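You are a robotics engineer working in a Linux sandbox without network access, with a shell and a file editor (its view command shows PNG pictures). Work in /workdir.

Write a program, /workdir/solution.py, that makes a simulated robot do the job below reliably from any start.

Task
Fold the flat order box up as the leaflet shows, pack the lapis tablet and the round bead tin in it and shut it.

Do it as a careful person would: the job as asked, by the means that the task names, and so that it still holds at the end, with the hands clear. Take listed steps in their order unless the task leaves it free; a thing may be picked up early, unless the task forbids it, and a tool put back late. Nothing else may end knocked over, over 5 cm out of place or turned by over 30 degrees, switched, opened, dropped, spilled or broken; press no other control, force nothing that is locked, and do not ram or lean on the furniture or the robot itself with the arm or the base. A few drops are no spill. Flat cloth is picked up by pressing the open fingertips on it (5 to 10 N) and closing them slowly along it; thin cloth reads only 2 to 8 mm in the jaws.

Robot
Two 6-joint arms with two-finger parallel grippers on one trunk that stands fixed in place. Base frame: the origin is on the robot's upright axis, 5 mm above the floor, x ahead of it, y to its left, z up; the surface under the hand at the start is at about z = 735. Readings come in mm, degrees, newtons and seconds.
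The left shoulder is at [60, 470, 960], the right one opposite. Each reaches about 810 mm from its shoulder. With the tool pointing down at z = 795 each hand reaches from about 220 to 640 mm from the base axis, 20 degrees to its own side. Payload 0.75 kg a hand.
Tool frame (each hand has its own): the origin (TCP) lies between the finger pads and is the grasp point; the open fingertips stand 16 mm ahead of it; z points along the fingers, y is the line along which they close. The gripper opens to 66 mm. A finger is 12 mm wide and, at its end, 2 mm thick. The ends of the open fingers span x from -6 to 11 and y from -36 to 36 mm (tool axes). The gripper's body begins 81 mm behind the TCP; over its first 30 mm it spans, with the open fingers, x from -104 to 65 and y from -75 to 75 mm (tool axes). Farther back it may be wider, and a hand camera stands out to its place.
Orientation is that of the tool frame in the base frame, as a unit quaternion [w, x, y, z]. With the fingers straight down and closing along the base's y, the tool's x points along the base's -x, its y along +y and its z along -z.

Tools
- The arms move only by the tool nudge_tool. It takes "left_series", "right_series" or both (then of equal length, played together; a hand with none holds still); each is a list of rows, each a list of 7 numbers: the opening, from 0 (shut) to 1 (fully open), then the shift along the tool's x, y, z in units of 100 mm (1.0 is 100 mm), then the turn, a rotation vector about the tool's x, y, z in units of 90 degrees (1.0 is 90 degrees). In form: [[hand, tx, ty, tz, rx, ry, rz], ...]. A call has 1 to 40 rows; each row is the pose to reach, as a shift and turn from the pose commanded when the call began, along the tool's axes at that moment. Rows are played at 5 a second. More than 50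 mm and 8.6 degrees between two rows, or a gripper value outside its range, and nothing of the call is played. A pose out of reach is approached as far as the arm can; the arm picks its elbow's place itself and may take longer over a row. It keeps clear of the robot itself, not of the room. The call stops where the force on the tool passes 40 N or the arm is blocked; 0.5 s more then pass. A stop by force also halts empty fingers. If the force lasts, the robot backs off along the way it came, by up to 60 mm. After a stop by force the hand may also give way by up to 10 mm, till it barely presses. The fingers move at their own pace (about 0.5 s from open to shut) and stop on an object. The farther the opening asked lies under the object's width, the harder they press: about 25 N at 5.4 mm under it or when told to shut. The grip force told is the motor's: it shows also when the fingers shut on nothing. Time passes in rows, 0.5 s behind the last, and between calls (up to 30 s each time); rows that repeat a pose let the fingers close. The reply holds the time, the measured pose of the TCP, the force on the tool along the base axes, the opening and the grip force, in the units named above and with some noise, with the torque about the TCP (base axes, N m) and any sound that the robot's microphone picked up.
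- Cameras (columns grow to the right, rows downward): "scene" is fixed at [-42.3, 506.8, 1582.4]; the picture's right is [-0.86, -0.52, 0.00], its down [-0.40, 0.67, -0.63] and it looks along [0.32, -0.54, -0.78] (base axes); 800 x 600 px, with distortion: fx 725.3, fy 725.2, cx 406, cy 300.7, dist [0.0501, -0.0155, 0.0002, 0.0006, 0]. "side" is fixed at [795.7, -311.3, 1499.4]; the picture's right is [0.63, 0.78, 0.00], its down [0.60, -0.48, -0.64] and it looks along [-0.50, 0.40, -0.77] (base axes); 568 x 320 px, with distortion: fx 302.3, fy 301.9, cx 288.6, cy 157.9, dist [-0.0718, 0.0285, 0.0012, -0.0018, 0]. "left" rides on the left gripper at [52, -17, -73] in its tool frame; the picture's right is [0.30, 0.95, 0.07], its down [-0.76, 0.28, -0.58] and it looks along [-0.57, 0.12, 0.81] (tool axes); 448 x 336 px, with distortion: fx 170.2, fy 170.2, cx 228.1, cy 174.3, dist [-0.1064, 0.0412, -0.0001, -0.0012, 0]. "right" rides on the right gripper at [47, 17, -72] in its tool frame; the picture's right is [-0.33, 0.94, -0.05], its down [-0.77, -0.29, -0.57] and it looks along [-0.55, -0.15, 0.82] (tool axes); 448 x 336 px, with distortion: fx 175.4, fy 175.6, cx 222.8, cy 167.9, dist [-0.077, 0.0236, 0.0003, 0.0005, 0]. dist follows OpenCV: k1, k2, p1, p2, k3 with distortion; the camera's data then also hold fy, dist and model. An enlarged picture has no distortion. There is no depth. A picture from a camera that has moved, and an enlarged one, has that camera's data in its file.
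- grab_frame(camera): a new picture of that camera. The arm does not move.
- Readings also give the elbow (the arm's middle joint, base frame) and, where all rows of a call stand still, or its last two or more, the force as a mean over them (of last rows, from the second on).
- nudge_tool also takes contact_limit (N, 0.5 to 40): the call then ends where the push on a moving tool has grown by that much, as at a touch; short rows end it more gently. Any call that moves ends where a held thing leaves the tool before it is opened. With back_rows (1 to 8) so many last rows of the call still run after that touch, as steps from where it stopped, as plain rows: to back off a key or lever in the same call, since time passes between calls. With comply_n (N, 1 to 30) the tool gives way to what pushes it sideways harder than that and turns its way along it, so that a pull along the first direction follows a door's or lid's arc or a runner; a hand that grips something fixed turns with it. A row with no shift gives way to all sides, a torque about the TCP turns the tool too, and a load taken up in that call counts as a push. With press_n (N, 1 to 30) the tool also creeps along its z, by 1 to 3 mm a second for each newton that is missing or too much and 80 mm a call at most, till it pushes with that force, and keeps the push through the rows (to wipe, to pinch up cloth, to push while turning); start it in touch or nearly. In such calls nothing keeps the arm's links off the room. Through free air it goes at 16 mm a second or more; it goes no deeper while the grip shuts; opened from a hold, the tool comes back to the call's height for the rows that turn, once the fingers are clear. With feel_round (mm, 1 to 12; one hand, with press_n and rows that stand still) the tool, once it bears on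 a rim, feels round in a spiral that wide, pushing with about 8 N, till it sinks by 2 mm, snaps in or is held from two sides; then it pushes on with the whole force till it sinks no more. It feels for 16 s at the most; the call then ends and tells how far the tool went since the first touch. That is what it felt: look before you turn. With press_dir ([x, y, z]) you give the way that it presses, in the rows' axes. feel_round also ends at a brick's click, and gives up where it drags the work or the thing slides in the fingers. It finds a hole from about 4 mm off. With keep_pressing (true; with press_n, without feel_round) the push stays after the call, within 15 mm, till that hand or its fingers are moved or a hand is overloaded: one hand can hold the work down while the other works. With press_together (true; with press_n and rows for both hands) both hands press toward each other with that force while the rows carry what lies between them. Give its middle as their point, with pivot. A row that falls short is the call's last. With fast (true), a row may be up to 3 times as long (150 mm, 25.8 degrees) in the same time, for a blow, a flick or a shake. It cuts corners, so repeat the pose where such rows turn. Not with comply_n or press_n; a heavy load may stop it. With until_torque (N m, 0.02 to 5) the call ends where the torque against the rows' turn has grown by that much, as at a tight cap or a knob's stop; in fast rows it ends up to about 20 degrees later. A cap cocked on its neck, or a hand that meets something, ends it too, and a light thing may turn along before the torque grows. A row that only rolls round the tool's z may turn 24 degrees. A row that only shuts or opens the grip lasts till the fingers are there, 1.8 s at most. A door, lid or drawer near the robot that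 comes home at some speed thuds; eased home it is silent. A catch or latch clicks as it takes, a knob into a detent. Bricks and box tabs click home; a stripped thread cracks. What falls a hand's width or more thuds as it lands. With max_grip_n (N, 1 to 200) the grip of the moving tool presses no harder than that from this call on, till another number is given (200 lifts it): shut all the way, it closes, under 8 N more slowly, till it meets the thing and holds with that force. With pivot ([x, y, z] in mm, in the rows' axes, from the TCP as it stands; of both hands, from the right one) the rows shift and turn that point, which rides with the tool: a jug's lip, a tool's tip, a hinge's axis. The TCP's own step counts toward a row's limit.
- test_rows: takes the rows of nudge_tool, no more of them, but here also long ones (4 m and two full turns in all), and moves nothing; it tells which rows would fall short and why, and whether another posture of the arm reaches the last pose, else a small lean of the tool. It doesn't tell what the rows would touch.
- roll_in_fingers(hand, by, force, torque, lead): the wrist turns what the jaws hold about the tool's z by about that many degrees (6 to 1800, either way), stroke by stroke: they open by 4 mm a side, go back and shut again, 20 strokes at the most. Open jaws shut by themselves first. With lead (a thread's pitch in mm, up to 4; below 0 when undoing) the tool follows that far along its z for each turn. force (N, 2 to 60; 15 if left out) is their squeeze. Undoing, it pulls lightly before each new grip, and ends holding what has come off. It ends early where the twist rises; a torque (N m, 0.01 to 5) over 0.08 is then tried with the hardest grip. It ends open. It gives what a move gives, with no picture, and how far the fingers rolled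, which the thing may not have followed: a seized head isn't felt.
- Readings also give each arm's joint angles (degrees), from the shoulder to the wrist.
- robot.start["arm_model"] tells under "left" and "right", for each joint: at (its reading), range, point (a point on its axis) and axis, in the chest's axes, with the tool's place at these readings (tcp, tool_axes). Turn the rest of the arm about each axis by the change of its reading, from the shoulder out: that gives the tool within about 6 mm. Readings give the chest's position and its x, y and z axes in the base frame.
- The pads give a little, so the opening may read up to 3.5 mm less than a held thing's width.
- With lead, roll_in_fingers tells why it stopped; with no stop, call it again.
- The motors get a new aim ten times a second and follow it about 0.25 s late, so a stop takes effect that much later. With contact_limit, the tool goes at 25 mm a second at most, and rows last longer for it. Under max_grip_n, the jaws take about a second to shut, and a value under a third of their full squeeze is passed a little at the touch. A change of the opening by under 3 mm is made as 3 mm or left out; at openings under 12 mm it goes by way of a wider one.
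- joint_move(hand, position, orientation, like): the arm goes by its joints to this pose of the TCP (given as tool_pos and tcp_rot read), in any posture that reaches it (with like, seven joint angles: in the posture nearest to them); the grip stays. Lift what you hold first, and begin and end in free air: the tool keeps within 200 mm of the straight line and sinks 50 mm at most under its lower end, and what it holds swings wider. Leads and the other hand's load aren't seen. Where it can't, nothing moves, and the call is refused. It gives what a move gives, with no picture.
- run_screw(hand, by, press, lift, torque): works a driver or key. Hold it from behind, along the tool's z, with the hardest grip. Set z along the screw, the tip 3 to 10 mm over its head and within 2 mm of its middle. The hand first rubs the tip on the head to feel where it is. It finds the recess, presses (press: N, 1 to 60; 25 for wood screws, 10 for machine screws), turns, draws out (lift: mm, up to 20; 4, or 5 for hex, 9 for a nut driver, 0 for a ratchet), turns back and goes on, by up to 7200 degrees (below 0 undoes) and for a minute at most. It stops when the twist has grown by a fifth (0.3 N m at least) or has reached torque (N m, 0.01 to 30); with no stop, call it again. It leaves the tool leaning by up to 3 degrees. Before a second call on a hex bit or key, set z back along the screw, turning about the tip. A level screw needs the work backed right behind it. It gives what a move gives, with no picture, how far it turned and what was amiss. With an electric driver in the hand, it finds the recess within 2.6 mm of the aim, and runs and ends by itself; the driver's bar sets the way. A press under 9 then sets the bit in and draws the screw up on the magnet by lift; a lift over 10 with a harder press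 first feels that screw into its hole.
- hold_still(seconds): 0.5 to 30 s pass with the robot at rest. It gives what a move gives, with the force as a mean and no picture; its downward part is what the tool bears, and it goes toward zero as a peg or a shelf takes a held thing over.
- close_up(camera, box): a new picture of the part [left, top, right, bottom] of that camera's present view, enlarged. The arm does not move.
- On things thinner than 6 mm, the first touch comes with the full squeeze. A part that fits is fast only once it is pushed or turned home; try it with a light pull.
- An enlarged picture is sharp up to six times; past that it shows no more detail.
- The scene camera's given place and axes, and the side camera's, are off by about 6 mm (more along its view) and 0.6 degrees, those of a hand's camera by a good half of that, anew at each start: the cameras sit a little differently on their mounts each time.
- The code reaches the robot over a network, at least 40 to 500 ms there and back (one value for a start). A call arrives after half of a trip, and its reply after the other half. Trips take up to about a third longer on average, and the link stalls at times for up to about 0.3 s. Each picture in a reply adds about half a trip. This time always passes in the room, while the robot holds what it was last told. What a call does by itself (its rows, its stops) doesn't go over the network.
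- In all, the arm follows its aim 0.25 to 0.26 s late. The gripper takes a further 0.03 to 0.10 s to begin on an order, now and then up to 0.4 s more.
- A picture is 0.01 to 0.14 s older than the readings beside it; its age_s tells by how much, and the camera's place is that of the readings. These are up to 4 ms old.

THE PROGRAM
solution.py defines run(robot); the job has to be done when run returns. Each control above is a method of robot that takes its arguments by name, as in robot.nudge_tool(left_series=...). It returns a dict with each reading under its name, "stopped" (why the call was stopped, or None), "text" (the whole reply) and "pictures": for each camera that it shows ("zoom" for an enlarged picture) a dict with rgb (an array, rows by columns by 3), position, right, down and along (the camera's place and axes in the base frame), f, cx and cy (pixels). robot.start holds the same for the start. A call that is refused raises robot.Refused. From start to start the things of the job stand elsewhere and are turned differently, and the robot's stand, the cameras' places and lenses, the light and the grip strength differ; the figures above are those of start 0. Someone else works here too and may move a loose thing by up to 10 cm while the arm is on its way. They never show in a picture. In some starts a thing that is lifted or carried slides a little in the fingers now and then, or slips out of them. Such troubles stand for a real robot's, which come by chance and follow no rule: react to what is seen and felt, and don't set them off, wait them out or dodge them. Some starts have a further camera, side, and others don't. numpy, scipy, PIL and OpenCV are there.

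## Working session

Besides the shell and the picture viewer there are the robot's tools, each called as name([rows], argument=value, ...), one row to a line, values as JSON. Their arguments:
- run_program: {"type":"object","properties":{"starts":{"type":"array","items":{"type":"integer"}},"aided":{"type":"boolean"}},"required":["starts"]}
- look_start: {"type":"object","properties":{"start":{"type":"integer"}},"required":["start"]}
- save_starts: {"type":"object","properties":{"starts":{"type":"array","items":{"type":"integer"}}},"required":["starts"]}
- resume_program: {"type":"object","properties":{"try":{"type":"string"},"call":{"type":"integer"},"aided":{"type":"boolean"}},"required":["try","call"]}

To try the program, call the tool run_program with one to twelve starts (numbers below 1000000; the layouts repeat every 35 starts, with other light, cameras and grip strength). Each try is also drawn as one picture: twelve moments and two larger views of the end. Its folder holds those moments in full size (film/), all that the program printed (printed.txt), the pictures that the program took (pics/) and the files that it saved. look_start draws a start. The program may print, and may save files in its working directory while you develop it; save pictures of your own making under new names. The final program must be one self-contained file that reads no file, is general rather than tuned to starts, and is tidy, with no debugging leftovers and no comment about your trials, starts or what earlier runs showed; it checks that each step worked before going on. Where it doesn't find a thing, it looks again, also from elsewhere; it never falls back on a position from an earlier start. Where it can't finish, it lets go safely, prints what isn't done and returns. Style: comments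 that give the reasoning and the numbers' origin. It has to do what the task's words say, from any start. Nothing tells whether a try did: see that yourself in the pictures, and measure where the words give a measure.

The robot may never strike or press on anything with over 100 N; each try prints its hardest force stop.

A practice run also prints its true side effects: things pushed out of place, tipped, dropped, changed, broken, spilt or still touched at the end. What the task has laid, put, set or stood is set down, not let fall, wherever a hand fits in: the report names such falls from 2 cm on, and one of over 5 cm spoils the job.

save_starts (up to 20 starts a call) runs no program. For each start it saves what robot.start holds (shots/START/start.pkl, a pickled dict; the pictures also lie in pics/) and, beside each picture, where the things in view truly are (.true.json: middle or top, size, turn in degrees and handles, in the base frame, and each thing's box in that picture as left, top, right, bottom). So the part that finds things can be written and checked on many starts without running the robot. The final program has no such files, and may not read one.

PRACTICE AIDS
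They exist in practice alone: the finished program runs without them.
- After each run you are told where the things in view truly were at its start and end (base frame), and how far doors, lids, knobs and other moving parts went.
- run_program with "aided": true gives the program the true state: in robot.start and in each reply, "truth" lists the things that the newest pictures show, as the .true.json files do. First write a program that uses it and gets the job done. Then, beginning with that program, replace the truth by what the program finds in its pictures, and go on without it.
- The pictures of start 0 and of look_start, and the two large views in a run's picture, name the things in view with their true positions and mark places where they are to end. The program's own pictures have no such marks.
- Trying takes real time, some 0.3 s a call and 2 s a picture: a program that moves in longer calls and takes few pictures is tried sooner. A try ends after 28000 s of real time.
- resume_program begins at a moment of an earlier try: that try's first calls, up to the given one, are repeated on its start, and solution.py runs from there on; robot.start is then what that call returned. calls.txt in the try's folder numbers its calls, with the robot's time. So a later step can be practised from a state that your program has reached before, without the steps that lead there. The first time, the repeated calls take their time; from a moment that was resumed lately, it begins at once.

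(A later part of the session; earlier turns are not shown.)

```bash
cd /workdir && cat src/70_job.py src/dev.py src/dev2.py src/37_eyes.py
```

```text
# ---------------------------------------------------------------- the job

ROOMY, ENOUGH = 11, 6       # mm to spare: asked of a new place, and of one where the box already is


def leaflet(bench):
    """The steps in the leaflet's order. Each crease is overbent so that it springs back to where
    it is needed: sides and flap to about square, the wings only half way. The back ears have to be
    past square, or the back wall jams under them; the front ones short of it, for the inner wall."""
    return [Fold(bench, "far side", None, -20, [(-15, -10)], 138, 9, 84),
            Fold(bench, "near side", Ear.home, -20, [(15, -10), (5, -10)], 138, 9, 84, -9),
            Ear(bench, -1, "back", 8, 1, 94), Ear(bench, 1, "back", 8, 1, 94),
            Ear(bench, -1, "front", 14, 0, 84), Ear(bench, 1, "front", 14, 0, 84),
            Front(bench), Back(bench),
            Fold(bench, "far wing", Back.home, -205, [(-30, -190), (-30, -175)], 100, 0, 52),
            Fold(bench, "near wing", Back.home, -192, [(30, -190), (30, -175)], 100, 0, 52, -9, 1.3),
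            Fold(bench, "flap", Back.home, 0, [(0, -150)], 143, 5, 86),
            Pack(bench), Shut(bench)]


class Job:
    """Takes the box through the leaflet's steps, each at a place where the hands have room for it."""

    def __init__(self, bench):
        self.bench, self.todo, self.places = bench, leaflet(bench), {}
        self.to_items = None

    def clearance(self, points):
        """How far these points of the box are from the other things on the table."""
        return min(self.bench.room.from_leaflet(points).min(), lookup(self.to_items, TABLE.index(points)).min())

    def room_for(self, work, box, least):
        """Room to spare for a step with the box there, and where each hand comes as low as the
        items are high; None if it is no more than `least`."""
        room = self.bench.room
        feet = apply(box.frame, [[x, y, 0] for x, y in [*product((-42, 42), (-42, 42)), *work.footing]])
        margin, hands = min(room.footing(feet).min(), self.clearance(box.edges())), []
        for scene in work.scenes(box):
            choice = margin > least and self.bench.choose(box, scene, least)
            if not choice:
                return None
            hands += [body[body[:, 2] - body[:, 3] < room.table + 22] for body in choice.bodies]
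            low = np.vstack(hands)
            margin = (lookup(self.to_items, TABLE.index(low)) - low[:, 3]).min(initial=min(margin, choice.margin))
        return (margin, hands) if margin > least else None

    def place_for(self, work, box, wanted=ROOMY):
        """The place nearest to its home where a step has room, and to which the box can be brought."""
        turn = heading(box.frame[:, 0])
        home = np.array(work.home or [*box.frame[:2, 3], turn])
        shifts = np.array(list(product(range(-135, 136, 15), range(-400, 401, 20), range(-30, 31, 10) if work.home else [0])))
        clear = min(5, self.clearance(box.edges()) - 5)
        least, best = -6, None
        for x, y, turn in home + shifts[np.argsort(norm(shifts * [1, 1, 2.5], axis=1))[:700]]:
            there = box.put(pose([x, y, box.frame[2, 3]], rz(turn)))
            found = self.room_for(work, there, least)
            if found and self.clearance(box.swept(there.frame)) > clear:
                least, best = found[0] + 1, there
                if least > wanted:
                    break
        if not best:
            raise Trouble(f"there is no room on the table for the {work.name}")
        return best

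    def plan(self):
        """Give each step its place. Tells how far each cell of the table is from all that is used."""
        box, used = self.bench.box, False
        for work in self.todo:
            before = box
            if not self.room_for(work, box, ROOMY if work.home else ENOUGH):
                box = self.place_for(work, box)
            self.places[work] = box.frame
            used = used | TABLE.hull(before.swept(box.frame))
            for hand in self.room_for(work, box, -6)[1]:
                used |= TABLE.hull(np.vstack([hand[:, :3], box.frame[:3, 3]]))
            box = box.folded(work.result)
        return TABLE.distance(used)

    def clear_away(self, name, spare):
        """If an item lies where the box will be worked on, or out of the packing hand's reach, put it aside."""
        bench, room = self.bench, self.bench.room
        item = bench.items[name] or bench.seek(name)
        radius = norm(item.size[:2] / 2 - item.size[3]) + item.size[3]
        if lookup(spare, TABLE.index(item.frame[:3, 3])) > radius + 25 and bench.grasp(item, alike(item))[0] > ENOUGH:
            return
        # It has to be safely on the table and clear of other things; the work's way comes second.
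        around = np.min([room.to_edge + 35, room.to_leaflet - 20, bench.from_items(TABLE.xy, name)], 0)
        safe = (around > radius + 5) & (norm(TABLE.xy - bench.left.shoulder[:2], axis=-1) < 650)
        merit = np.minimum(np.minimum(spare, around), radius + 35) - norm(TABLE.xy - [400, 320], axis=-1) / 25
        for xy in TABLE.xy[safe][np.argsort(-merit[safe])][::3]:
            places = [pose([*xy, room.table], rz(turn)) for turn in (0, 30, -30, 60, -60, 90, -90)]
            if bench.grasp(item._replace(frame=places[2]), places)[0] > ROOMY:
                return bench.carry(name, places)
        raise Trouble(f"there is no room to put the {name} aside")

    def make_room(self):
        """Plan the work and put the items out of its way. On a cramped table it has to go round them."""
        self.to_items = np.full(TABLE.xy.shape[:2], 999.)
        spare = self.plan()
        for name in reversed(ITEMS):
            try:
                self.clear_away(name, spare)
            except Trouble as trouble:
                print(f"{name}: {trouble}")
                self.let_go()
                self.clear_away(name, spare)
        self.bench.park(self.bench.left)
        self.to_items = self.bench.from_items(TABLE.xy)
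        if self.to_items[spare < 0].min() < AMPLE:
            self.plan()

    def bring(self, work, wanted):
        """Move the box, if the step has too little room where it is."""
        bench = self.bench
        first = bench.box.frame
        for _ in range(6):
            if self.room_for(work, bench.box, wanted) or norm(between(bench.box.frame, self.places[work])) < 6:
                break
            (bench.shift if work.home else bench.slide)(self.places[work])
        if not work.home and norm(between(first, bench.box.frame)) > 60:
            bench.calibration.lies.append(bench.box.frame)
            if bench.calibrate():
                bench.adopt_calibration()

    def let_go(self):
        """Open any pinch and stand back: first the hand with more room above it, a pinning one last."""
        def turn(arm):
            return arm.push.any(), -bench.arms.margin(arm, [Step(raised(arm.goal, up), arm.grip) for up in (20, 40, 60)])

        bench = self.bench
        for arm in bench.arms.both:
            if 0 < arm.width < 20 and arm.grip < arm.width - 1:
                bench.grip(arm, 30)
        bench.park(*sorted(bench.arms.both, key=turn))
        bench.expect({"floor": 0})

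    def finish(self, work):
        """Do a step until it is seen to be done. Before each new try, stand back and look again. After
        two, see whether an item has come into the way, and find more room for hands that were hindered."""
        hindered = 0
        for again in range(7):
            try:
                if again:
                    self.let_go()
                    if work.check(*self.bench.arms.both):
                        return
                if again == 2 and not isinstance(work, (Pack, Shut)):
                    for item in filter(None, list(self.bench.items.values())):
                        self.bench.spot_near(item.name, item.frame[:3, 3])
                    self.make_room()
                if hindered == 2:
                    self.places[work] = self.place_for(work, self.bench.box, AMPLE).frame
                self.bring(work, ENOUGH if hindered < 2 else AMPLE)
                work.do()
                if work.check(work.arm):
                    return self.let_go()
                print(f"{work.name}: not in place yet")
            except Trouble as trouble:
                print(f"{work.name}: {trouble}")
                hindered += 1
        raise Trouble(f"the {work.name} does not come right")

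    def do(self):
        self.bench.survey()
        self.make_room()
        while self.todo:
            self.finish(self.todo[0])
            self.todo.pop(0)


def run(robot):
    job = Job(Bench(robot))
    try:
        job.do()
    except Exception as trouble:        # whatever it is, the hands must not be left bearing on anything
        print(f"Stopped: {trouble}. Not done: {', '.join(work.name for work in job.todo)}.")
        with suppress(Trouble):
            job.let_go()
    else:
        print("The box is folded, packed and shut.")
import pickle
np.set_printoptions(precision=1,suppress=True,linewidth=220)
SHORT={'right side':'Rs','left side':'Ls','right front ear':'Rf','left front ear':'Lf','right back ear':'Rb','left back ear':'Lb','front wall':'F','wall top':'T','inner wall':'I','back wall':'Bk','lid':'Lid','right lid wing':'Rw','left lid wing':'Lw','lid flap':'Fl'}
class Spy:
    """dev wrapper: logs all calls"""
    def __init__(s,robot):
        s.r=robot; s.start={**robot.start,'pictures':{c:p for c,p in robot.start['pictures'].items() if c!='side' or not CFG.get('noside')}}; s.Refused=robot.Refused; s.log=[]; s.n=0; s.T={n:{'now':0} for n in SHORT.values()}; s.seen=set(); s.eat('start',{},robot.start)
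    def eat(s,name,k,r):
        d={a:b for a,b in r.items() if a!='pictures'}; d['pics']={c:{a:b for a,b in p.items() if a!='rgb'} for c,p in r.get('pictures',{}).items()}
        d['call']=name; d['n']=s.n; s.log.append(d); s.t=r.get('time_s',getattr(s,'t',0))
        if r.get('truth'):
            for t in r['truth']:
                n=t['name'].replace('flat order box','').strip() or 'B'; n=SHORT.get(n,n); s.T[n]=t; s.seen.add(n)
        odd=[l for l in r.get('text','').split('\n') if l and not l.startswith(('stops so','time_s','left_','right_','chest','left joints','right joints'))]
        if odd and name not in('grab_frame','close_up'): print('  #',s.n,'|'.join(odd)[:130])
    def __getattr__(s,name):
        def f(**k):
            r=getattr(s.r,name)(**k); s.n+=1; s.eat(name,k,r); return r
        return f
    def save(s): pickle.dump(s.log,open('log.pkl','wb'))
    def state(s):
        if 'B' not in s.T: return ''
        b=s.T['B']; return f"B{[int(v) for v in b['centre']]} {wrap(b['yaw']-180):.0f} t{b.get('tilt',0):.0f} "+' '.join(f"{n}{s.T[n]['now']:.0f}" for n in SHORT.values() if n in s.seen and abs(s.T[n]['now'])>.6)
    def zoom(s,p,size=400,cam='scene'):
        c=s.cams[cam]; q=np.asarray(p)-c['position']; z=q@c['along']; u=c['f']*q@c['right']/z+c['cx']; v=c['f']*q@c['down']/z+c['cy']; w=size/2*c['f']/z; H,W=c['shape']
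        return s.close_up(camera=cam,box=[int(max(0,u-w)),int(max(0,v-w*.75)),int(min(W,u+w)),int(min(H,v+w*.75))])
    def frame(s,z):
        P=[];Q=[]
        for n,k,p in(('B','centre',(0,0)),('Rs','pivot',(-81.5,0)),('Ls','pivot',(81.5,0)),('F','pivot',(0,76.5)),('Bk','pivot',(0,-76.7)),('T','pivot',(0,124.6)),('Lid','pivot',(0,-124.7)),('Fl','pivot',(0,-267.9))):
            if n not in s.seen: continue
            if n=='T': p=(0,76.5+48.1*cos(s.T['F']['now']))
            if n=='Lid': p=(0,-76.7-48*cos(s.T['Bk']['now']))
            if n=='Fl': p=(0,-76.7-48*cos(s.T['Bk']['now'])-143.2*cos(s.T['Bk']['now']+s.T['Lid']['now']))
            P.append(complex(*p)); Q.append(complex(*s.T[n][k][:2]))
        P=np.array(P);Q=np.array(Q); w=((Q-Q.mean())*np.conj(P-P.mean())).sum(); w/=abs(w); c=Q.mean()-w*P.mean()
        return pose([c.real,c.imag,z],rz(np.degrees(np.angle(w))))
def cams_of(start): return {n:{**{k:v for k,v in c.items() if k!='rgb'},'shape':c['rgb'].shape[:2]} for n,c in start['pictures'].items()}

import builtins
_out=open('out.txt','w')
def print(*a,sep=' '): builtins.print(__import__('re').sub(' +',' ',sep.join(map(str,a))).replace('[ ','[').replace('. ',' ').replace('.]',']'),file=_out,flush=True)
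import sys,traceback,io,zlib,base64,time
LONG={n.replace('right','near').replace('left','far').replace('lid wing','wing').replace('lid flap','flap'):k for n,k in SHORT.items()}
TRUE={'tablet':'lapis tablet','tin':'round bead tin'}
G=globals(); CFG=dict(fix=1,film=(),until=None,state=None,tries=3,extra=None)
class Pk(pickle.Pickler):
    def persistent_id(s,o):
        if isinstance(o,Spy): return 'robot'
        if isinstance(o,Room) and s.light: return 'none'
        if getattr(o,'__name__','')=='g': return 'none'
        if isinstance(o,type) and G.get(o.__name__) is o: return o.__name__
        if isinstance(o,np.ndarray) and o.ndim==3 and o.shape[0]>20 and o.shape[2]==3: return 'none'
def dumps(o): f=io.BytesIO(); p=Pk(f); p.light=isinstance(o[0],str); p.dump(o); return zlib.compress(f.getvalue())
def loads(b,robot=None):
    u=pickle.Unpickler(io.BytesIO(zlib.decompress(b))); u.persistent_load=lambda k:robot if k=='robot' else G.get(k); return u.load()
def I(v): return np.round(v).astype(int)
class Dev:
    def __init__(s,robot):
        s.r=r=Spy(robot); s.rec=[]; s.C=np.eye(4); s.aided='truth' in robot.start or CFG['state']; s.old={}; s.errs=[]
        dv=Eyes.develop
        def develop(e,name,p): v=dv(e,name,p); v.n=r.n; v.k=sum(len(e['pics']) for e in r.log[1:]); s.views.append(v); return v
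        Eyes.develop=develop; s.views=[]
        if CFG['state']:
            b,places,s.C,r.T,r.n,r.cams=loads(base64.b64decode(CFG['state']),r); b.__dict__={k:v for k,v in b.__dict__.items() if v is not None}; b.eyes.room=b.room; j=Job(b); places=places[:-2]+places[-1:] if CFG.get('drop') else places; j.todo=j.todo[-len(places):]; j.places=dict(zip(j.todo,places)); CFG.get('replan') and j.plan()
        else: j=Job(Bench(r)); r.cams=cams_of(r.start)
        s.j=j; s.b=b=j.bench
        def wrap_(o,name,after,before=None):
            f=getattr(o,name)
            def g(*a,**k):
                k0=len(s.views); prior=b.box
                if before: before(*a)
                try: res=f(*a,**k)
                except Trouble as e:
                    if name!='look' or not(s.aided and CFG['fix']): s.rec.append(dumps((name,(),s.views[k0:],prior,None,dict(r.T),r.seen,s.C))) if name=='look' else 0; raise
                    print('LOOK FAILED'); res=None
                if name in('look','measure','spot_near'): s.rec.append(dumps((name,[x for x in a if not isinstance(x,Arm)]+list(k.values()),s.views[k0:],prior,s.truth() if s.aided else None,dict(r.T),r.seen,s.C)))
                out=after(res,*a)
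                if name!='survey': del s.views[k0:]
                return res if out is None else out
            setattr(o,name,g)
        def look(res,*a):
            if not s.aided: return
            t=s.truth(); e=between(t.frame,b.box.frame)[[0,1,5]]; s.errs.append(max(norm(e[:2]),abs(e[2])*2))
            if s.errs[-1]>5:
                print(r.n,'look err',e)
                if CFG['fix'] and s.errs[-1]>7: b.know(b.box.put(t.frame))
            bad={n:v for n,v in t.angles.items() if n!='floor' and LONG[n] in r.seen and abs(v-b.box.angles[n])>22}
            if bad:
                s.note+=' !'+','.join(f'{LONG[n]}{b.box.angles[n]:.0f}/{v:.0f}' for n,v in bad.items())
                if CFG['fix']>1: b.expect(bad)
        def measure(res,folds,*a):
            if not s.aided: s.note+=' m'+','.join(f'{v:.0f}' for v in res); return
            folds=folds[0]; t=[s.truth().angles[n] for n in folds]; s.note+=' m'+','.join(f'{v:.0f}/{w:.0f}' for v,w in zip(res,t))
            if len(t)==1 and abs(res[0]-t[0])>8 and CFG['fix']: b.expect(dict(zip(folds,t))); return t
        def spot(res,name,*a):
            if s.aided and TRUE[name] in r.T: t=r.T[TRUE[name]]; s.note+=f" {name[:3]}{I(res.frame[:2,3]-apply(s.C,t['centre'])[:2])}"+(f"{wrap(2*(heading(res.frame[:,0])-t['yaw']))/2:.0f}" if name=='tablet' else '') if res else f' no {name}'
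        def adopt(res):
            if s.aided: T=r.frame(b.room.table); s.C=b.box.frame@inv(T); s.note+=f" cal{I(between(T,b.box.frame)[[0,1,5]])}z{b.room.table-r.T['B']['foot_top_z'][0]:.0f}"
        def cal(res): C=b.calibration; s.note+=f" {res}"+''.join(str(min(9,int(abs(C.misses(x)).max())))+('f' if x.lie is None else '') for x in C.sightings)
        def chart(res,views): s.rec.append(dumps(('chart',(),views,b.box,None,dict(r.T),r.seen,s.C)))
        def moved(res,frame): s.note+=f' to{I(b.box.frame[:2,3])}{heading(b.box.frame[:,0]):.0f}'
        def stroke(res,strokes,*a):
            if r.n>CFG.get('stop',1e9): raise KeyboardInterrupt
            if j.todo[0].name in CFG['film'] and len(strokes)>=CFG.get('hands',1) and r.n>CFG.get('begin',0): r.seen=set(); r.zoom(apply(b.box.frame,CFG.get('focus',(0,0,30))),CFG.get('size',380),CFG.get('cam','scene')); r.grab_frame(camera='side' if 'side' in r.cams else 'left'); t=s.truth(); print(' ',r.n,s.changes(),I(between(b.box.frame,t.frame)[[0,1,5]]),*[f"|{a.name[0]}{(inv(t.frame)@a.tip@pose([0,CFG.get('finger',0)*a.width/2,0]))[:3,3].round(CFG.get('dec',0))} e{I(b.box.frame[:3,:3].T@(a.tip-a.goal)[:3,3])} w{a.width:.0f} F{I(a.force)}" for a in strokes])
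        def fresh(*a): r.seen=set()
        s.note=''
        wrap_(b,'look',look,fresh); wrap_(b,'measure',measure); wrap_(b,'spot',spot); wrap_(b,'spot_near',lambda *a:None); wrap_(b,'adopt_calibration',adopt,fresh); wrap_(b,'calibrate',cal); wrap_(b,'chart',chart)
        wrap_(b,'slide',moved); wrap_(b,'shift',moved); wrap_(b,'together',stroke); wrap_(b,'draw_near',lambda *a:setattr(s,'note',s.note+' rake'))
        if CFG.get('split'):
            tg=b.together
            def g(st,speed=60,rest=0):
                n=max(map(len,st.values())); k=CFG['split'] if len(st)>=CFG.get('hands',1) and r.n>=CFG.get('begin',0) else 99
                for i in range(0,n,k): tg({a:x[i:i+k] for a,x in st.items()},speed,rest*(i+k>=n))
            b.together=g
        wrap_(b,'survey',lambda res:s.line('survey'))
        def save(w):
            if s.note: s.line('-')
            if w.name==CFG['until']: raise KeyboardInterrupt
            b.arms.call('hold_still',seconds=.5)
            open(f"st_{w.name.replace(' ','_')}_{r.n}.b64",'wb').write(base64.b64encode(dumps((b,[j.places[x] for x in j.todo],s.C,r.T,r.n,r.cams))))
        wrap_(j,'finish',lambda *a:None,save)
        def borne(res,*a): R=b.right; s.note+=f' s{unit(R.push)@(R.goal-R.tip)[:3,3]:.0f}'
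        def squeezed(res,*a): s.note+=f" sq{b.box.angles['back wall']+b.box.angles['lid']:.0f}"
        wrap_(j.todo[-1],'bear_down',borne); wrap_(j.todo[-1],'squeeze',squeezed)
        if CFG['state']: j.to_items=b.from_items(TABLE.xy) if len(j.todo)>2 else np.full(TABLE.xy.shape[:2],999.)
        for w in j.todo: wrap_(w,'check',lambda res,*a,w=w:s.line(LONG.get(w.name,w.name)+('' if res else ' FAILED')))
    def truth(s): return Box(s.C@s.r.frame(s.b.room.table),{'floor':0,**{n:s.r.T[k]['now'] for n,k in LONG.items()}})
    def changes(s):
        if not s.aided: return ''
        a={k:s.r.T[k]['now'] for k in LONG.values()}; o=' '.join(f'{k}{v:.0f}' for k,v in a.items() if abs(v-s.old.get(k,0))>CFG.get('eps',2.5)); s.old.update({k:v for k,v in a.items() if abs(v-s.old.get(k,0))>CFG.get('eps',2.5)}); return o
    def line(s,t): print(s.r.n,t+':',s.changes(),s.note,f'e{max(s.errs):.0f}' if s.errs and max(s.errs)>2.5 else ''); s.note=''; s.errs=[]
def run(robot):
    d=Dev(robot); j=d.j
    try:
        if CFG['extra']: CFG['extra'](d,j,d.b)
        elif CFG['state']:
            while j.todo: j.finish(j.todo[0]); j.todo.pop(0)
        else: j.do()
    except KeyboardInterrupt: pass
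    except Trouble as e: d.line('TROUBLE '+str(e))
    except Exception: d.line('EXC'); print(*[l for l in traceback.format_exc().split('\n') if '^^' not in l and 'res=f' not in l and 'in g' not in l][-7:],sep='\n')
    finally: print('end',round(d.r.t),'s cpu',round(time.process_time())); d.r.save(); pickle.dump((d.rec,sum(len(e['pics']) for e in d.r.log[1:])),open('rec.pkl','wb'))
class Eyes:
    """Takes the pictures."""

    def __init__(self, robot, room, arms):
        self.robot, self.room, self.arms = robot, room, arms
        pictures, hands = robot.start["pictures"], {arm.name: arm for arm in arms}
        self.cameras = {name: Camera(name, picture, hands.get(name)) for name, picture in pictures.items()}
        self.fixed = [name for name in pictures if name not in hands]
        self.first = {name: self.develop(name, picture) for name, picture in pictures.items()}

    def develop(self, name, picture):
        screens = []
        for arm in self.arms:
            q = arm.solve(arm.tip)
            body, upper_arm = arm.body(q, arm.width), np.linspace([*arm.chain(q)[1], 42], [*arm.shoulder, 50], 7)
            screens += [body[:8]] if arm.name == name else [body, upper_arm]
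            if arm.width > 40 and arm.grip < arm.width - 8:     # it holds an item
                screens.append([[*arm.tip[:3, 3], 32]])
        return View(self.cameras[name], picture, self.room, np.vstack(screens))

    def whole(self, name):
        return self.develop(name, self.robot.grab_frame(camera=name)["pictures"][name])

    def close_ups(self, points, arms):
        """Views of these points from the fixed cameras and these arms, as far as they are in sight."""
        views = []
        for name in [arm.name for arm in arms] + self.fixed:
            camera, lens = self.cameras[name], self.first[name]
            at = lens.pixels(points, camera.arm.tip @ camera.mount if camera.arm else camera.mount)
            low, high = (np.clip(corner, 0, lens.size).astype(int) for corner in (at.min(0), at.max(0)))
            if (high - low > .7 * lens.size).any():
                views.append(self.whole(name))
            elif (high - low > 10).all():
                reply = self.robot.close_up(camera=name, box=[*low.tolist(), *high.tolist()])
                views.append(self.develop(name, reply["pictures"]["zoom"]))
        return views


def padded(points, by):
    return np.vstack([points + by * way for way in (X, -X, Y, -Y)])


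# ---------------------------------------------------------------- calibration

# A hand camera's pose as measured against the blank while it lay in its place number `lie`,
# or, with no `lie`, against its own fingers.
Sighting = namedtuple("Sighting", "camera q lie pose weight")

# How far each error may be expected to go: joint offsets, flex per N m, the camera's mount.
ERROR_SIZES = np.array([2, 2, 2, 2, 2, 2, .01, .08, .25, 1, 1, 1, 3, 3, 4, .5, .5, .5])
# What the errors leave unexplained at the fingertips, in mm and degrees.
ARM_SCATTER, FINGER_SCATTER = np.repeat([.6, .15], 3), np.repeat([.2, 1.], 3)


class Calibration:
    """Finds the errors of the arms' readings, with the flat blank as the target."""

    def __init__(self, cameras):
        self.cameras, self.sightings, self.lies = cameras, [], []
        self.errors = np.zeros((2, len(ERROR_SIZES)))

    def note(self, view, lie, T, covariance, scatter):
        lever = inv(view.camera.mount)[:3, 3]
        scatter = scatter * np.block([[np.eye(3), np.cross(np.eye(3), np.radians(lever))], [np.zeros((3, 3)), np.eye(3)]])
        self.sightings.append(Sighting(view.camera, view.q, lie, T, inv(np.linalg.cholesky(covariance + scatter @ scatter.T))))

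    def sight_fingers(self, view):
        view.pose = view.camera.told
        count, covariance = fit_camera(view, lambda reach: finger_outline(view, reach), (14, 8, 4, 2), (3, .35))
        if count > 25:
            self.note(view, None, view.pose, covariance, FINGER_SCATTER)
        view.pose = view.camera.true_pose(view)
        return count > 25

    def sight_blank(self, view):
        blank = Box(self.lies[-1])
        view.pose = view.camera.true_pose(view)
        count, covariance = fit_camera(view, lambda reach: box_outline(view, blank, reach), (24, 16, 8, 4, 2))
        if count > 70:
            self.note(view, len(self.lies) - 1, inv(blank.frame) @ view.pose, covariance, ARM_SCATTER)
            self.solve()
        return count > 70

    def misses(self, sighting):
        camera = sighting.camera
        expected = camera.mount
        if sighting.lie is not None:
            expected = inv(self.lies[sighting.lie]) @ camera.arm.true_pose(sighting.q) @ expected
        return sighting.weight @ between(sighting.pose, expected)

    def solve(self):
        """Set the arms' errors and the blank's places to fit all sightings."""
        def misses(change):
            values = first + change
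            self.errors = values[:self.errors.size].reshape(2, -1)
            for camera, errors in zip(self.cameras, self.errors * ERROR_SIZES):
                camera.arm.offset, camera.arm.flex, camera.mount = errors[:6], errors[6:12], camera.told @ small(errors[12:])
            height, *lies = values[self.errors.size:]
            self.lies = [pose([x, y, height], rz(turn)) for x, y, turn in np.reshape(lies, (-1, 3))]
            return np.concatenate([self.errors.ravel(), change[self.errors.size:] / 100, *map(self.misses, self.sightings)])

        first = np.r_[self.errors.ravel(), self.lies[-1][2, 3],
                      np.ravel([[*T[:2, 3], heading(T[:, 0])] for T in self.lies])]
        misses(least_squares(misses, 0 * first, loss="soft_l1", f_scale=2, max_nfev=30, ftol=1e-4).x)

    def agrees(self):
        """Whether the blank has lain still in its last place. If not, the sightings of that place are
        dropped; else only the few that do not fit, as those from a flat angle may not."""
        last = [s for s in self.sightings if s.lie == len(self.lies) - 1]
        fits = [abs(self.misses(s)).max() < 6 for s in last]
        still = sum(fits) >= max(6, .75 * len(fits)) and any(fits[-2:])
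        self.sightings = [s for s in self.sightings if s.lie != len(self.lies) - 1]
        self.sightings += [s for s, fit in zip(last, fits) if fit and still]
        self.solve()
        return still
```

```bash
cd /workdir && cat src/60_work.py
```

```text
# ---------------------------------------------------------------- the leaflet's steps


class Work:
    """One step of the job. `home` is where the box best stands for it (x, y, turn), by the arms'
    reach; `result` the creases it changes, which may fall `short` by so many degrees; `footing`
    the points that need the table under them."""

    result, short, footing = {}, 8, []

    def __init__(self, bench):
        self.bench, self.left, self.right = bench, bench.left, bench.right
        self.arm = self.right

    def scenes(self, box):
        """What the hands need room for, with the box like this."""
        raise NotImplementedError

    def do(self):
        """Carry the step out, from whatever shape the box was last seen in."""
        raise NotImplementedError

    def check(self, *arms):
        """Look, also with these arms' cameras, whether the step is done."""
        self.bench.look(*arms, shapes=any_of({self.name: range(0, 111, 10)}))
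        angle, = self.bench.measure(any_of({self.name: np.arange(-3, 120, 1.5)}), *arms)
        return angle > self.result[self.name] - self.short


class Fold(Work):
    """Stand up a side, a wing or the flap: the left hand pins the card, a finger of the right one
    rubs the edge up off the table, gets under it and pushes it over. Card keeps about 0.55 of a
    fold beyond the first 10 degrees, and 0.65 if it is held there for some seconds."""

    def __init__(self, bench, name, home, along, spots, peak, dwell, rest, brace=0, effort=1):
        """The finger works `along` so far up the crease and the pin stands on one of the `spots`.
        Bent to `peak` for `dwell` seconds, the panel springs back to `rest`."""
        super().__init__(bench)
        self.name, self.home, self.result = name, home, {name: rest}
        self.along, self.peak, self.dwell, self.effort = along, peak, dwell, effort
        self.panel = panel = PANELS[name]
        self.length = (panel.outline @ panel.out[:2]).max() - panel.hinge @ panel.out
        self.footing = [self.point(self.length + 8, 0)[:2], spots[0]]
        self.scene = {self.right: [self.strokes(lean, tilt) for tilt in (15, 8) for lean in (27, 18, 10, 0)],
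                      self.left: pins(self.left, spots, brace)}

    def point(self, out, up):
        return self.panel.hinge + self.along * abs(np.cross(Z, self.panel.out)) + out * self.panel.out + up * Z

    def strokes(self, lean, tilt):
        out, length = self.panel.out, self.length
        # Tilted outward, the outer finger's pad is a ramp for the card's edge.
        axes = about(np.cross(Z, out), tilt) @ slanted(self.right, lean, 0, 90 * out[1])

        def step(x, z, push=0, down=0, grip=OPEN):
            return at(self.point(x, z + 4.85 * sin(lean)), axes, grip, np.sign(axes[:, 1] @ out), -push * out - down * Z)

        def arc(a, depth, push):
            """The fingertip `depth` below the edge of the panel at `a` degrees."""
            b = max(a, 70)
            return step(length * cos(a) + 1.5 * sin(a) - depth * cos(b), 1.5 + length * sin(a) - 1.5 * cos(a) - depth * sin(b),
                        push * sin(b), -push * cos(b), OPEN - a / 3)

        return dict(hover=[step(length + 7, 8)],
                    land=[step(length + 7, 3), step(length + 7, -1, 0, 4), step(length - 2, -1, 3, 4), step(length, 0, 20, 4)],
                    rub=[step(np.sqrt(length ** 2 - up ** 2), up, 20) for up in (7.5, 15, 22.5)],
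                    leave=[step(length + 3, 44), step(length + 10, 10)],
                    under=[step(length + 6, 1), step(length - 2, 1), step(length - 2, 1, 8), arc(20, 10, 8), arc(35, 13, 8)],
                    over=[arc(a, 12, 12) for a in np.linspace(50, self.peak, 7)],
                    back=[arc(a, 10, 0) for a in np.linspace(self.peak, self.peak / 2, 4)] + [step(length / 2, 65, 0, 0, 50)])

    def scenes(self, box):
        return [self.scene]

    def rub(self, way):
        """The fingertip slips off the edge unless it pushes hard enough, about 15 N, for the card to
        start buckling. Too hard a push shoves the box, so it is raised only while the tip ends up free."""
        effort, self.effort = self.effort, .85 * self.effort        # gentler next time, if this stops a hand
        for share in effort * np.array([1, 1.2, 1.4]):
            self.bench.go(self.arm, [step._replace(push=share * step.push) for step in way["land"] + way["rub"]], 15)
            held = -self.arm.force @ unit(self.arm.push) > 6
            self.bench.go(self.arm, way["leave"])
            if held:
                break
        self.effort = 1.1 * effort

    def do(self):
        bench, arm, name = self.bench, self.arm, self.name
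        way, pin = bench.ways(self.scene)
        bench.pin(self.left, pin)
        if self.panel.parent == "lid":
            bench.expect({"floor": bench.box.angles["back wall"], "lid": 0})
        bench.approach(arm, *way["hover"])
        if bench.box.angles[name] < 20:
            self.rub(way)
        bench.expect(self.result)
        bench.go(arm, way["under"], 30)
        bench.go(arm, way["over"], rest=5 * self.dwell)
        bench.go(arm, way["back"], 80)


class Ear(Work):
    """Turn an ear in. One finger sweeps it inside, the other follows from outside, and the jaws
    squeeze it back against its side, from where it springs to about a right angle."""

    home, short = (415, 10, 0), 12

    def __init__(self, bench, k, end, squeeze, dwell, rest):
        super().__init__(bench)
        self.name, self.k, self.squeeze, self.dwell = f"{SIDES[k]} {end} ear", k, squeeze, dwell
        self.result = {self.name: rest}
        self.arm, self.holder = (self.left, self.right) if end == "front" else (self.right, self.left)
        self.pins = pins(self.holder, [(0, -self.arm.side * y) for y in (38, 15)])

    def strokes(self, side, lean, tilt):
        k, e = self.k, self.arm.side

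        def step(a, z, grip, finger):
            hinge = SIDE_X + 24 * cos(side)
            return at([k * (hinge - 38 * sin(a)), e * (EAR_Y + 3 + 38 * cos(a)), z], slanted(self.arm, lean, k * tilt),
                      grip, finger * k * e)

        return dict(hover=[step(-25, 16, 45, 1)],
                    sweep=[step(a, 16, 45, 1) for a in range(0, 81, 20)],
                    change=[step(50, 16, 45, 1), step(20, 16, 45, 1), step(20, 60, 45, 1), step(10, 60, 20, -1), step(10, 30, 20, -1)],
                    follow=[step(a, 30, 38 * sin(a) + np.interp(a, (90, 130), (14, 2)), -1) for a in range(30, 136, 15)],
                    squeeze=[step(180, 30, self.squeeze, 1)] * (1 + 5 * self.dwell),
                    back=[step(180, 30, 32, 1), step(180, 65, 32, 1)])

    def scenes(self, box):
        side = box.angles[SIDES[self.k] + " side"]
        return [{self.arm: [self.strokes(side, lean, tilt) for tilt in (4, 0) for lean in (20, 12, 28)], self.holder: self.pins}]

    def do(self):
        bench, arm = self.bench, self.arm
        way, pin = bench.ways(*self.scenes(bench.box))
        bench.pin(self.holder, pin)
        hover, *strokes = way.values()
        bench.approach(arm, *hover)
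        bench.expect(self.result)
        for stroke in strokes:
            bench.go(arm, stroke)


class Front(Work):
    """Raise the front wall, roll the inner wall over the ears and press its tabs into their slots."""

    name, home, footing = "front wall", Ear.home, [(45, 165), (-55, 62)]
    result = {"front wall": 90, "wall top": 80, "inner wall": 100, **{f"{side} {part}": 90 for side in SIDES.values() for part in ("side", "front ear")}}
    sprung = {"front wall": 52, "wall top": 52, "inner wall": 50}       # rolled, but not held by the tabs

    def strokes(self):
        """The lower finger stands the wall up. The upper one then follows the inner wall's edge round
        its two creases, while the lower one backs the outer wall, whose face is at y = 79. It keeps
        `off` that face until it is below the wall's top, where the bent crease opens into a ledge."""
        def step(y, z, lean, grip, finger, push=(0, 0)):
            return at([45, y, z], aim([0, -sin(lean), -cos(lean)], Y), grip, finger, [0, -push[0], -push[1]])

        def arc(a, r, grip=60, finger=1):
            return step(FRONT_Y + r * cos(a), 2 + r * sin(a), 45, grip, finger)

        def astride(y, z, lean, push=(0, 0), off=0):
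            return step(y, z, lean, (79 + off - y) / cos(lean), -1, push)

        return dict(
            hover=[arc(1, 114)], under=[arc(0, 86)],
            lift=[arc(20, 65), arc(50, 44), arc(75, 38), arc(90, 38)],
            change=[arc(60, 40), arc(30, 60), arc(30, 125), arc(25, 100, 0, -1)],
            stand=[arc(a, 84, 0, -1) for a in (40, 60, 75)] + [astride(78, 88, 45, (3, 0))],
            roll=[astride(64, 86, 41, (4, 2), 8), astride(49, 78, 35, (3, 3), 9), astride(39, 66, 28, (0, 4), 8), astride(34, 52, 22, (0, 4))],
            down=[astride(34, 38, 12, (0, 4)), astride(34, 24, 0, (0, 5)), astride(35, 7, 0, (0, 4))],
            nip=[astride(63, 6, 0)], free=[step(96, 9, 0, OPEN, 1)],
            rise=[step(100, 36, 15, OPEN, 1), step(98, 38, 32, OPEN, 1)], beyond=[step(122, 26, 48, OPEN, 1)],
            again=[step(80, 38, 32, OPEN, 1), astride(38, 64, 30)],
            wipe=[astride(37, 41, 14, (0, 2)), astride(43, 27, 3, (0, 3)), astride(52, 16, 0, (0, 3))],
            pinch=[astride(63, 16, 0), step(73, 16, 0, 7, 0)],
            back=[step(96, 16, 0, OPEN, 1)])

    def scenes(self, box):
        way = self.strokes()
        presses = [dict(hover=[at([-90, 40, 75], axes, 0)], press=[at([-62, 70.5, 61], axes, 0), at([-62, 70.5, 52], axes, 0)])
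                   for lean in (10, 15, 20) for tilt in (-12, -18) for axes in [slanted(self.right, lean, tilt)]]
        return [{self.left: [way]}, {self.right: [dict(hover=[side_pinch(self.right, box, 1, -25, 35)])]},
                {self.right: presses, self.left: [dict(pinch=way["pinch"] + way["back"])]}]

    def do(self):
        bench, left, right = self.bench, self.left, self.right
        (way,), (hold,), (ridge, _) = map(bench.ways, self.scenes(bench.box))

        def follow(*strokes):
            for stroke, speed in strokes:
                bench.go(left, way[stroke], speed, 2 * (stroke in ("nip", "free", "pinch", "back")))

        angles = bench.box.angles
        rolled = angles["front wall"] >= 20 and angles["wall top"] + angles["inner wall"] > 45
        if angles["front wall"] < 20:
            slip_under(bench, left, way, *hold["hover"], 20)
            follow(("lift", 60), ("change", 100))
            bench.expect({"front wall": 50})
            if bench.measure(any_of({"front wall": (0, 25, 50)}), left) == [0]:
                raise Trouble("the finger did not get under it")
        else:
            hold_down(bench, right, *hold["hover"])
            bench.approach(left, way["beyond" if rolled else "change"][-1])
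            bench.expect({"front wall": 50})
        if not rolled:
            follow(("stand", 60), ("roll", 60), ("down", 60), ("nip", 20), ("free", 60), ("rise", 80))
        bench.expect(self.sprung)
        # The tabs clear the floor only while the wall's top slopes up, which it does the more the
        # oftener the inner crease has been bent. If they jam, the jaws stay 15 mm or more apart.
        for left_over in reversed(range(4)):
            follow(("again", 80), ("wipe", 50), ("pinch", 15))
            if left.width < 13 or not left_over:
                break
            follow(("back", 60), ("rise", 80))
        bench.grip(right, 30)
        bench.expect(self.result)
        bench.approach(right, *ridge["hover"])
        bench.go(right, ridge["press"], 50)
        for force in (25, 40, 50, 50, 55):      # 15 to 33 N on the ridge, no more than it takes to click
            bench.go(right, [ridge["press"][-1]._replace(push=-force * Z)], 40, 5)
            if bench.arms.clicks:
                break
        bench.grip(left, 40)        # the tabs are in their slots now; free of the pinch, they go fully home
        bench.go(right, [ridge["press"][-1]._replace(push=-max(force, 48) * Z)], 40, 10)
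        bench.go(right, ridge["press"][::-1] + ridge["hover"])
        bench.park(right)
        follow(("back", 60))
        bench.park(left)

    def check(self, *arms):
        bench = self.bench
        if bench.box.angles["inner wall"] > 75 and not bench.arms.clicks:
            bench.expect(self.sprung)
        bench.look(*arms, shapes=any_of({"front wall": range(0, 101, 10), "wall top": (0, 52, 80), "inner wall": (0, 50, 100)}))
        latched = bench.arms.clicks and bench.box.angles["front wall"] > 75
        bench.expect(self.result if latched else {})
        return latched


def hold_down(bench, arm, pinch):
    """Hold the box by a side."""
    bench.approach(arm, pinch)
    bench.grip(arm, 0)
    bench.go(arm, [Step(pinch.pose, 0, -30 * Z)])


def slip_under(bench, arm, way, pinch, height):
    """Put a fingertip under a flat panel while the other hand raises the box by a side. That hand
    then goes on holding the box down."""
    other = bench.arms.other(arm)
    bench.approach(other, pinch)
    bench.grip(other, 0)
    bench.approach(arm, *way["hover"])
    held = Step(inv(bench.box.frame) @ other.goal, 0)
    bench.go(other, [above(held, height)])
    bench.go(arm, way["under"], 40)
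    bench.go(other, [held, held._replace(push=-30 * Z)])


def behind(x, a, r, lean=45, grip=OPEN):
    """A step for the right hand's lower finger, on an arc about the back wall's crease."""
    return at([x, BACK_Y - r * cos(a), 2 + r * sin(a)], aim([0, sin(lean), -cos(lean)], Y), grip, -1)


def rising(x, length):
    """Raise the lid from under its edge, `length` from the crease. It sags, so the finger goes deeper."""
    return [behind(x, a, length - depth, lean) for a, depth, lean in
            ((15, 14, 55), (30, 14, 60), (45, 20, 60), (60, 28, 58), (75, 32, 54), (90, 34, 50))]


class Back(Work):
    """Crease the back wall by raising it, then lay it down again: the wings and the flap can only
    be folded with the lid on the table."""

    name, home, footing = "back wall", (405, 112, 0), [(0, -300)]
    result, creased = {"back wall": 9, "lid": 0}, 0

    def scenes(self, box):
        def arc(*place):
            return behind(0, *place)

        way = dict(hover=[arc(.5, 243)], under=[arc(0, 218)], lift=rising(0, 230),
                   change=[arc(70, 200), arc(50, 208), arc(32, 220), arc(30, 290, 40), arc(45, 280, 30, 0),
                           arc(60, 262, 25, 0), arc(70, 245, 20, 0), arc(70, 200, 15, 0)],
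                   lay=[arc(a, 170, 15, 0) for a in (60, 45, 30, 15, 1)], back=[arc(25, 170, 15, 0)])
        # Leaning less, the left hand would be in the lid's way.
        return [{self.right: [way]}, {self.left: [dict(hover=[side_pinch(self.left, box, k, -15, 37)]) for k in SIDES]}]

    def do(self):
        bench, arm = self.bench, self.right
        (way,), (hold,) = map(bench.ways, self.scenes(bench.box))
        if bench.box.angles[self.name] < 20:
            slip_under(bench, arm, way, *hold["hover"], 38)
            bench.expect({self.name: 32})
            bench.go(arm, way["lift"], 100)
            bench.go(arm, way["change"], 150)
        else:
            hold_down(bench, self.left, *hold["hover"])
            bench.approach(arm, way["change"][-1])
        # If it looks as though the lid's crease has bent instead, a second stroke makes sure.
        wall, lid = bench.measure(any_of({self.name: range(2, 70, 6), "lid": (0, 35)}), arm)
        self.creased += 1 if wall > 19 else .5 * (lid > 0)
        bench.go(arm, way["lay"], 80, 2)
        bench.go(arm, way["back"], 100)
        bench.grip(self.left, 30)
        bench.expect(self.result)

    def check(self, *arms):
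        self.bench.look(*arms, shapes=any_of({self.name: range(2, 70, 7)}))
        return self.creased >= 1 and self.bench.box.angles[self.name] < 20


def on_lid(a, x, depth, along):
    """A point told from the lid's crease, with the lid `a` degrees past upright."""
    return [x, BACK_Y + along * sin(a) + depth * cos(a), WALL + CARD / 2 + along * cos(a) - depth * sin(a)]


class Shut(Work):
    """Close the lid. Nothing latches it: it stays down by the wings, which spring out against the
    sides. So both hands squeeze them in well before they reach the sides' edges, at 38 degrees.
    They bear on the wings' edges; on their slanted faces they would only push the lid away."""

    name, home, footing = "lid", (372, 82, 16), [(0, 68)]
    turned = (45, 60, 76, 92)       # the wings' angles on the way in; the push adds 8 degrees
    effort, pressed = 8, False

    def right_strokes(self, steepest):
        def astride(a, wing, out=0, along=97, push=0):
            """One fingertip on the lid, the other finger across the near wing's edge. As the wing
            turns, the hand rolls about that finger's border, so that the edge need not slide."""
            x, depth = WING_X + 40 * cos(wing) + 3 + out, 45 * sin(wing)
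            border = 22 + a / 5     # its slope against the lid
            roll = about([0, sin(a - border), cos(a - border)], -np.degrees(np.arcsin((depth + 2) / OPEN / cos(border))))
            axes = roll @ slanted(self.right, max(45 - a, np.interp(wing, (0, 90), (27, steepest))))
            return at(on_lid(a, -x, depth, along), axes, OPEN, 1, push * (cos(a) * Y - sin(a) * Z))

        def level(a, push=0):
            return astride(a, -2, -50, 112, push)

        # A finger that slides up the lid while it presses shoves the box, so it eases off for that.
        return dict(hover=[behind(-55, 2, 205)], under=[behind(-55, 2, 178)], lift=rising(-55, 191),
                    lean=[astride(3, 0, 12, 112), astride(20, 8, -12), astride(42, 8, -12, 101)],
                    ready=[astride(18, 8, -5), astride(18, 28, 5)], squeeze=[astride(18, wing) for wing in self.turned],
                    enter=[astride(a, 92, push=6) for a in (36, 52)],
                    free=[astride(54, 92, 18, push=6), astride(53, 12, -16, 77)],
                    ease=[level(54)], poise=[level(63, 4)], tuck=[level(72, 6), level(80, 6)],
                    press=[level(91, 6)], back=[level(80), level(65)])

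    def left_strokes(self):
        def on_wing(a, wing, out=0):
            """The flank of the shut fingers across the far wing's edge, overhanging it by 10 degrees."""
            axes = about([0, sin(18), cos(18)], 10) @ about([0, 1, -1], 23) @ slanted(self.left, 45)
            return at(on_lid(a, WING_X + 40 * cos(wing) + 5 + out, 40 * sin(wing) - 10 + a / 10, 80), axes, 0)

        def before(x, y, z, lean=35, push=0):
            return at([x, y, z], slanted(self.left, lean, 6), 0, 0, -push * Z)

        around = [before(40, 100, 70, 40), before(118, 90, 80, 45)]
        return dict(hover=[before(0, 73, 63)], press=[before(0, 73, 54), before(0, 73, 54, push=25)],
                    change=[before(0, 73, 54), before(10, 95, 68), *around, on_wing(42, 45, 15)],
                    ready=[on_wing(18, 45, 12)] * 2, squeeze=[on_wing(18, wing) for wing in self.turned],
                    enter=[on_wing(a, 92) for a in (36, 52)], free=[on_wing(54, 92, out) for out in (25, 45)],
                    away=around[::-1], horn=[before(40, 74, 64), before(40, 63, 57)], back=[before(40, 80, 64), around[0]])

    def scenes(self, box):
        return [{self.right: [self.right_strokes(steepest) for steepest in (10, 18)]}, {self.left: [self.left_strokes()]}]

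    def squeeze(self, push, guide):
        """Bring the lid down to where the sides hold the wings, at 55 degrees. A wing that has stayed
        out rests on its side's edge and stops it at 38; the next try then squeezes harder."""
        bench, left, right = self.bench, self.left, self.right
        for stroke, shares in (("ready", (0, 0)), ("squeeze", (0, .4, .75, 1)), ("enter", (1, 1)), ("free", (0, 0))):
            bench.together({arm: [step._replace(push=step.push - arm.side * share * self.effort * X)
                                  for step, share in zip(way[stroke], shares)] for arm, way in ((left, guide), (right, push))}, 35)
        bench.expect({"back wall": 88, "lid": 57, "near wing": 88, "far wing": 88})
        bench.look(left, right, shapes=any_of({"lid": (39, 45, 51, 57), "near wing": (40, 88), "far wing": (40, 88)}))
        if bench.box.angles["back wall"] + bench.box.angles["lid"] < 90 + 46:
            self.effort = 13
            raise Trouble("a wing has stayed out")

    def bear_down(self, stroke):
        """The wings' friction holds the soft arm back: push on, and say whether the fingertip arrived."""
        def short():
            return unit(self.right.push) @ (self.right.goal - self.right.tip)[:3, 3]

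        self.bench.go(self.right, stroke, 35)
        last = stroke[-1]
        for _ in range(4):
            if short() > 3.5:
                last = last._replace(push=last.push + min(short() / 2, 4) * unit(last.push))
                self.bench.go(self.right, [last])
        return short() < 8

    def do(self):
        bench, left, right = self.bench, self.left, self.right
        (push,), (guide,) = map(bench.ways, self.scenes(bench.box))
        if bench.box.angles["flap"] < 70:
            raise Trouble("the flap has gone outside the front wall")
        if bench.box.angles["lid"] < 45:
            bench.pin(left, guide)
            bench.approach(right, *push["hover"])
            bench.expect({"back wall": 55, "lid": 30})
            for stroke, speed in (("under", 40), ("lift", 90), ("lean", 85)):
                bench.go(right, push[stroke], speed)
            bench.go(left, guide["change"], 100)
            self.squeeze(push, guide)
            bench.go(right, push["ease"])
            bench.go(left, guide["away"], 90)
        else:
            bench.approach(right, *push["ease"])
            bench.approach(left, guide["away"][-1])
        if bench.box.angles["lid"] < 62:
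            self.bear_down(push["poise"])
            bench.expect({"lid": 66})
            bench.look(left, right)
        bench.go(left, guide["horn"])
        tucked = self.bear_down(push["tuck"])
        bench.go(left, guide["back"])
        if not tucked:
            raise Trouble("the flap does not go in")
        self.pressed = self.bear_down(push["press"])
        bench.go(right, push["press"], rest=25)
        bench.go(right, push["back"])
        bench.expect({"back wall": 90, "lid": 90, "flap": 88})
        bench.park(right)

    def check(self, *arms):
        sprung = any_of({"back wall": range(10, 85, 9), "lid": range(0, 40, 9), "near wing": [50], "far wing": [52], "flap": [88]})
        caught = {"back wall": [89], "near wing": [88], "far wing": [88]}
        self.bench.overlook()
        self.bench.look(self.left, self.right, shapes=sprung + any_of({**caught, "lid": range(48, 91, 3), "flap": [88]})
                        + any_of({**caught, "lid": (84, 90), "flap": range(-70, 70, 25)}))
        back, lid, flap = (self.bench.box.angles[name] for name in ("back wall", "lid", "flap"))
        return self.pressed and back > 83 and back + lid > 174 and flap > 70


class Pack(Work):
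    """Lay both items on the floor of the box, at the place where it will be shut."""

    name, home, footing = "packing", Shut.home, Shut.footing
    # Side by side, 13 mm apart, and 12 mm or more from where the wings and the flap come down.
    seats = {"tablet": pose([-28, -5, CARD], rz(90)), "tin": pose([36, -5, CARD])}

    def scenes(self, box):
        """Those of shutting, where the hands must also reach a box that has been turned a little."""
        return [{arm: [dict(way, turned=[placed(pose(axes=rz(-6)), step) for step in way["ready"]]) for way in ways]}
                for scene in Shut(self.bench).scenes(box) for arm, ways in scene.items()]

    def inside(self, name):
        """How far an item lies inside the walls, with its nearest edge."""
        item = self.bench.items[name] or self.bench.seek(name)
        T, radius = inv(self.bench.box.frame) @ item.frame, item.size[3]
        # The double front wall and the back ears leave 160 by 140 mm of the floor.
        return min([80, 70] - abs(T[:2, 3] + [0, 2]) - abs(T[:2, :2]) @ (item.size[:2] / 2 - radius) - radius)

    def packed(self, name):
        return self.inside(name) > 7        # the wings and the flap take 5 mm

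    def do(self):
        for name, seat in self.seats.items():
            if not self.packed(name):
                self.bench.look()
                self.bench.carry(name, [seat @ pose(axes=rz(turn)) for turn in (0, 180)], True)

    def check(self, *arms):
        self.bench.look(self.left)
        for name, seat in self.seats.items():
            if self.inside(name) > -30:
                self.bench.spot_near(name, apply(self.bench.box.frame, seat[:3, 3]))
        return all(map(self.packed, self.seats))
```

```bash
cd /workdir && ls runs | tail -30; ls runs/093_start3003 runs/093_start3003/film; cat oh.py; ls runs/089_start28 | head -40
```

```text
090_start354
090_start356
090_start358
090_start360
090_start362
090_start364
090_start366
090_start368
091_start1001
091_start2002
091_start30
091_start3003
091_start31
091_start32
091_start33
091_start34
091_start4004
091_start5005
093_start10027
093_start11016
093_start12062
093_start13025
093_start14029
093_start15024
093_start3003
093_start6006
093_start7011
093_start8018
093_start9043
094_start10027
runs/093_start3003:
calls.txt
film
film.png
pics
printed.txt
solution.py

runs/093_start3003/film:
00_0s.png
01_35s.png
02_83s.png
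03_124s.png
04_188s.png
05_260s.png
06_324s.png
07_443s.png
08_612s.png
09_756s.png
10_886s.png
11_989s.png
from rec import *
o={}
for f in glob.glob('runs/08[3-9]*/st_lid*.b64')+glob.glob('runs/09*/st_lid*.b64'):
    d=os.path.dirname(f)
    try: b,places,C,*_=loads(base64.b64decode(open(f).read()))
    except Exception as e: continue
    for e in pickle.load(open(d+'/log.pkl','rb')):
        for t in e.get('truth') or []:
            if t['name']=='flat order box': B=C@pose([*t['centre'][:2],b.room.table],rz(t['yaw']-180))
    n=int(d.split('start')[1]); o.setdefault(n%35,[]).append(round(-b.room.footing(apply(B,[[x,y,0] for x in(-83,83) for y in(-78,78)])).min()))
    if n%35==28: print(f,I(B[:2,3]),round(heading(B[:,0])))
print(dict(sorted(o.items())))
calls.txt
film
film.png
log.pkl
out.txt
pics
printed.txt
rec.pkl
solution.py
st_back_wall_434.b64
st_far_back_ear_261.b64
st_far_front_ear_327.b64
st_far_side_115.b64
st_far_wing_488.b64
st_flap_571.b64
st_front_wall_362.b64
st_lid_692.b64
st_near_back_ear_231.b64
st_near_front_ear_296.b64
st_near_side_182.b64
st_near_wing_517.b64
st_packing_610.b64
```

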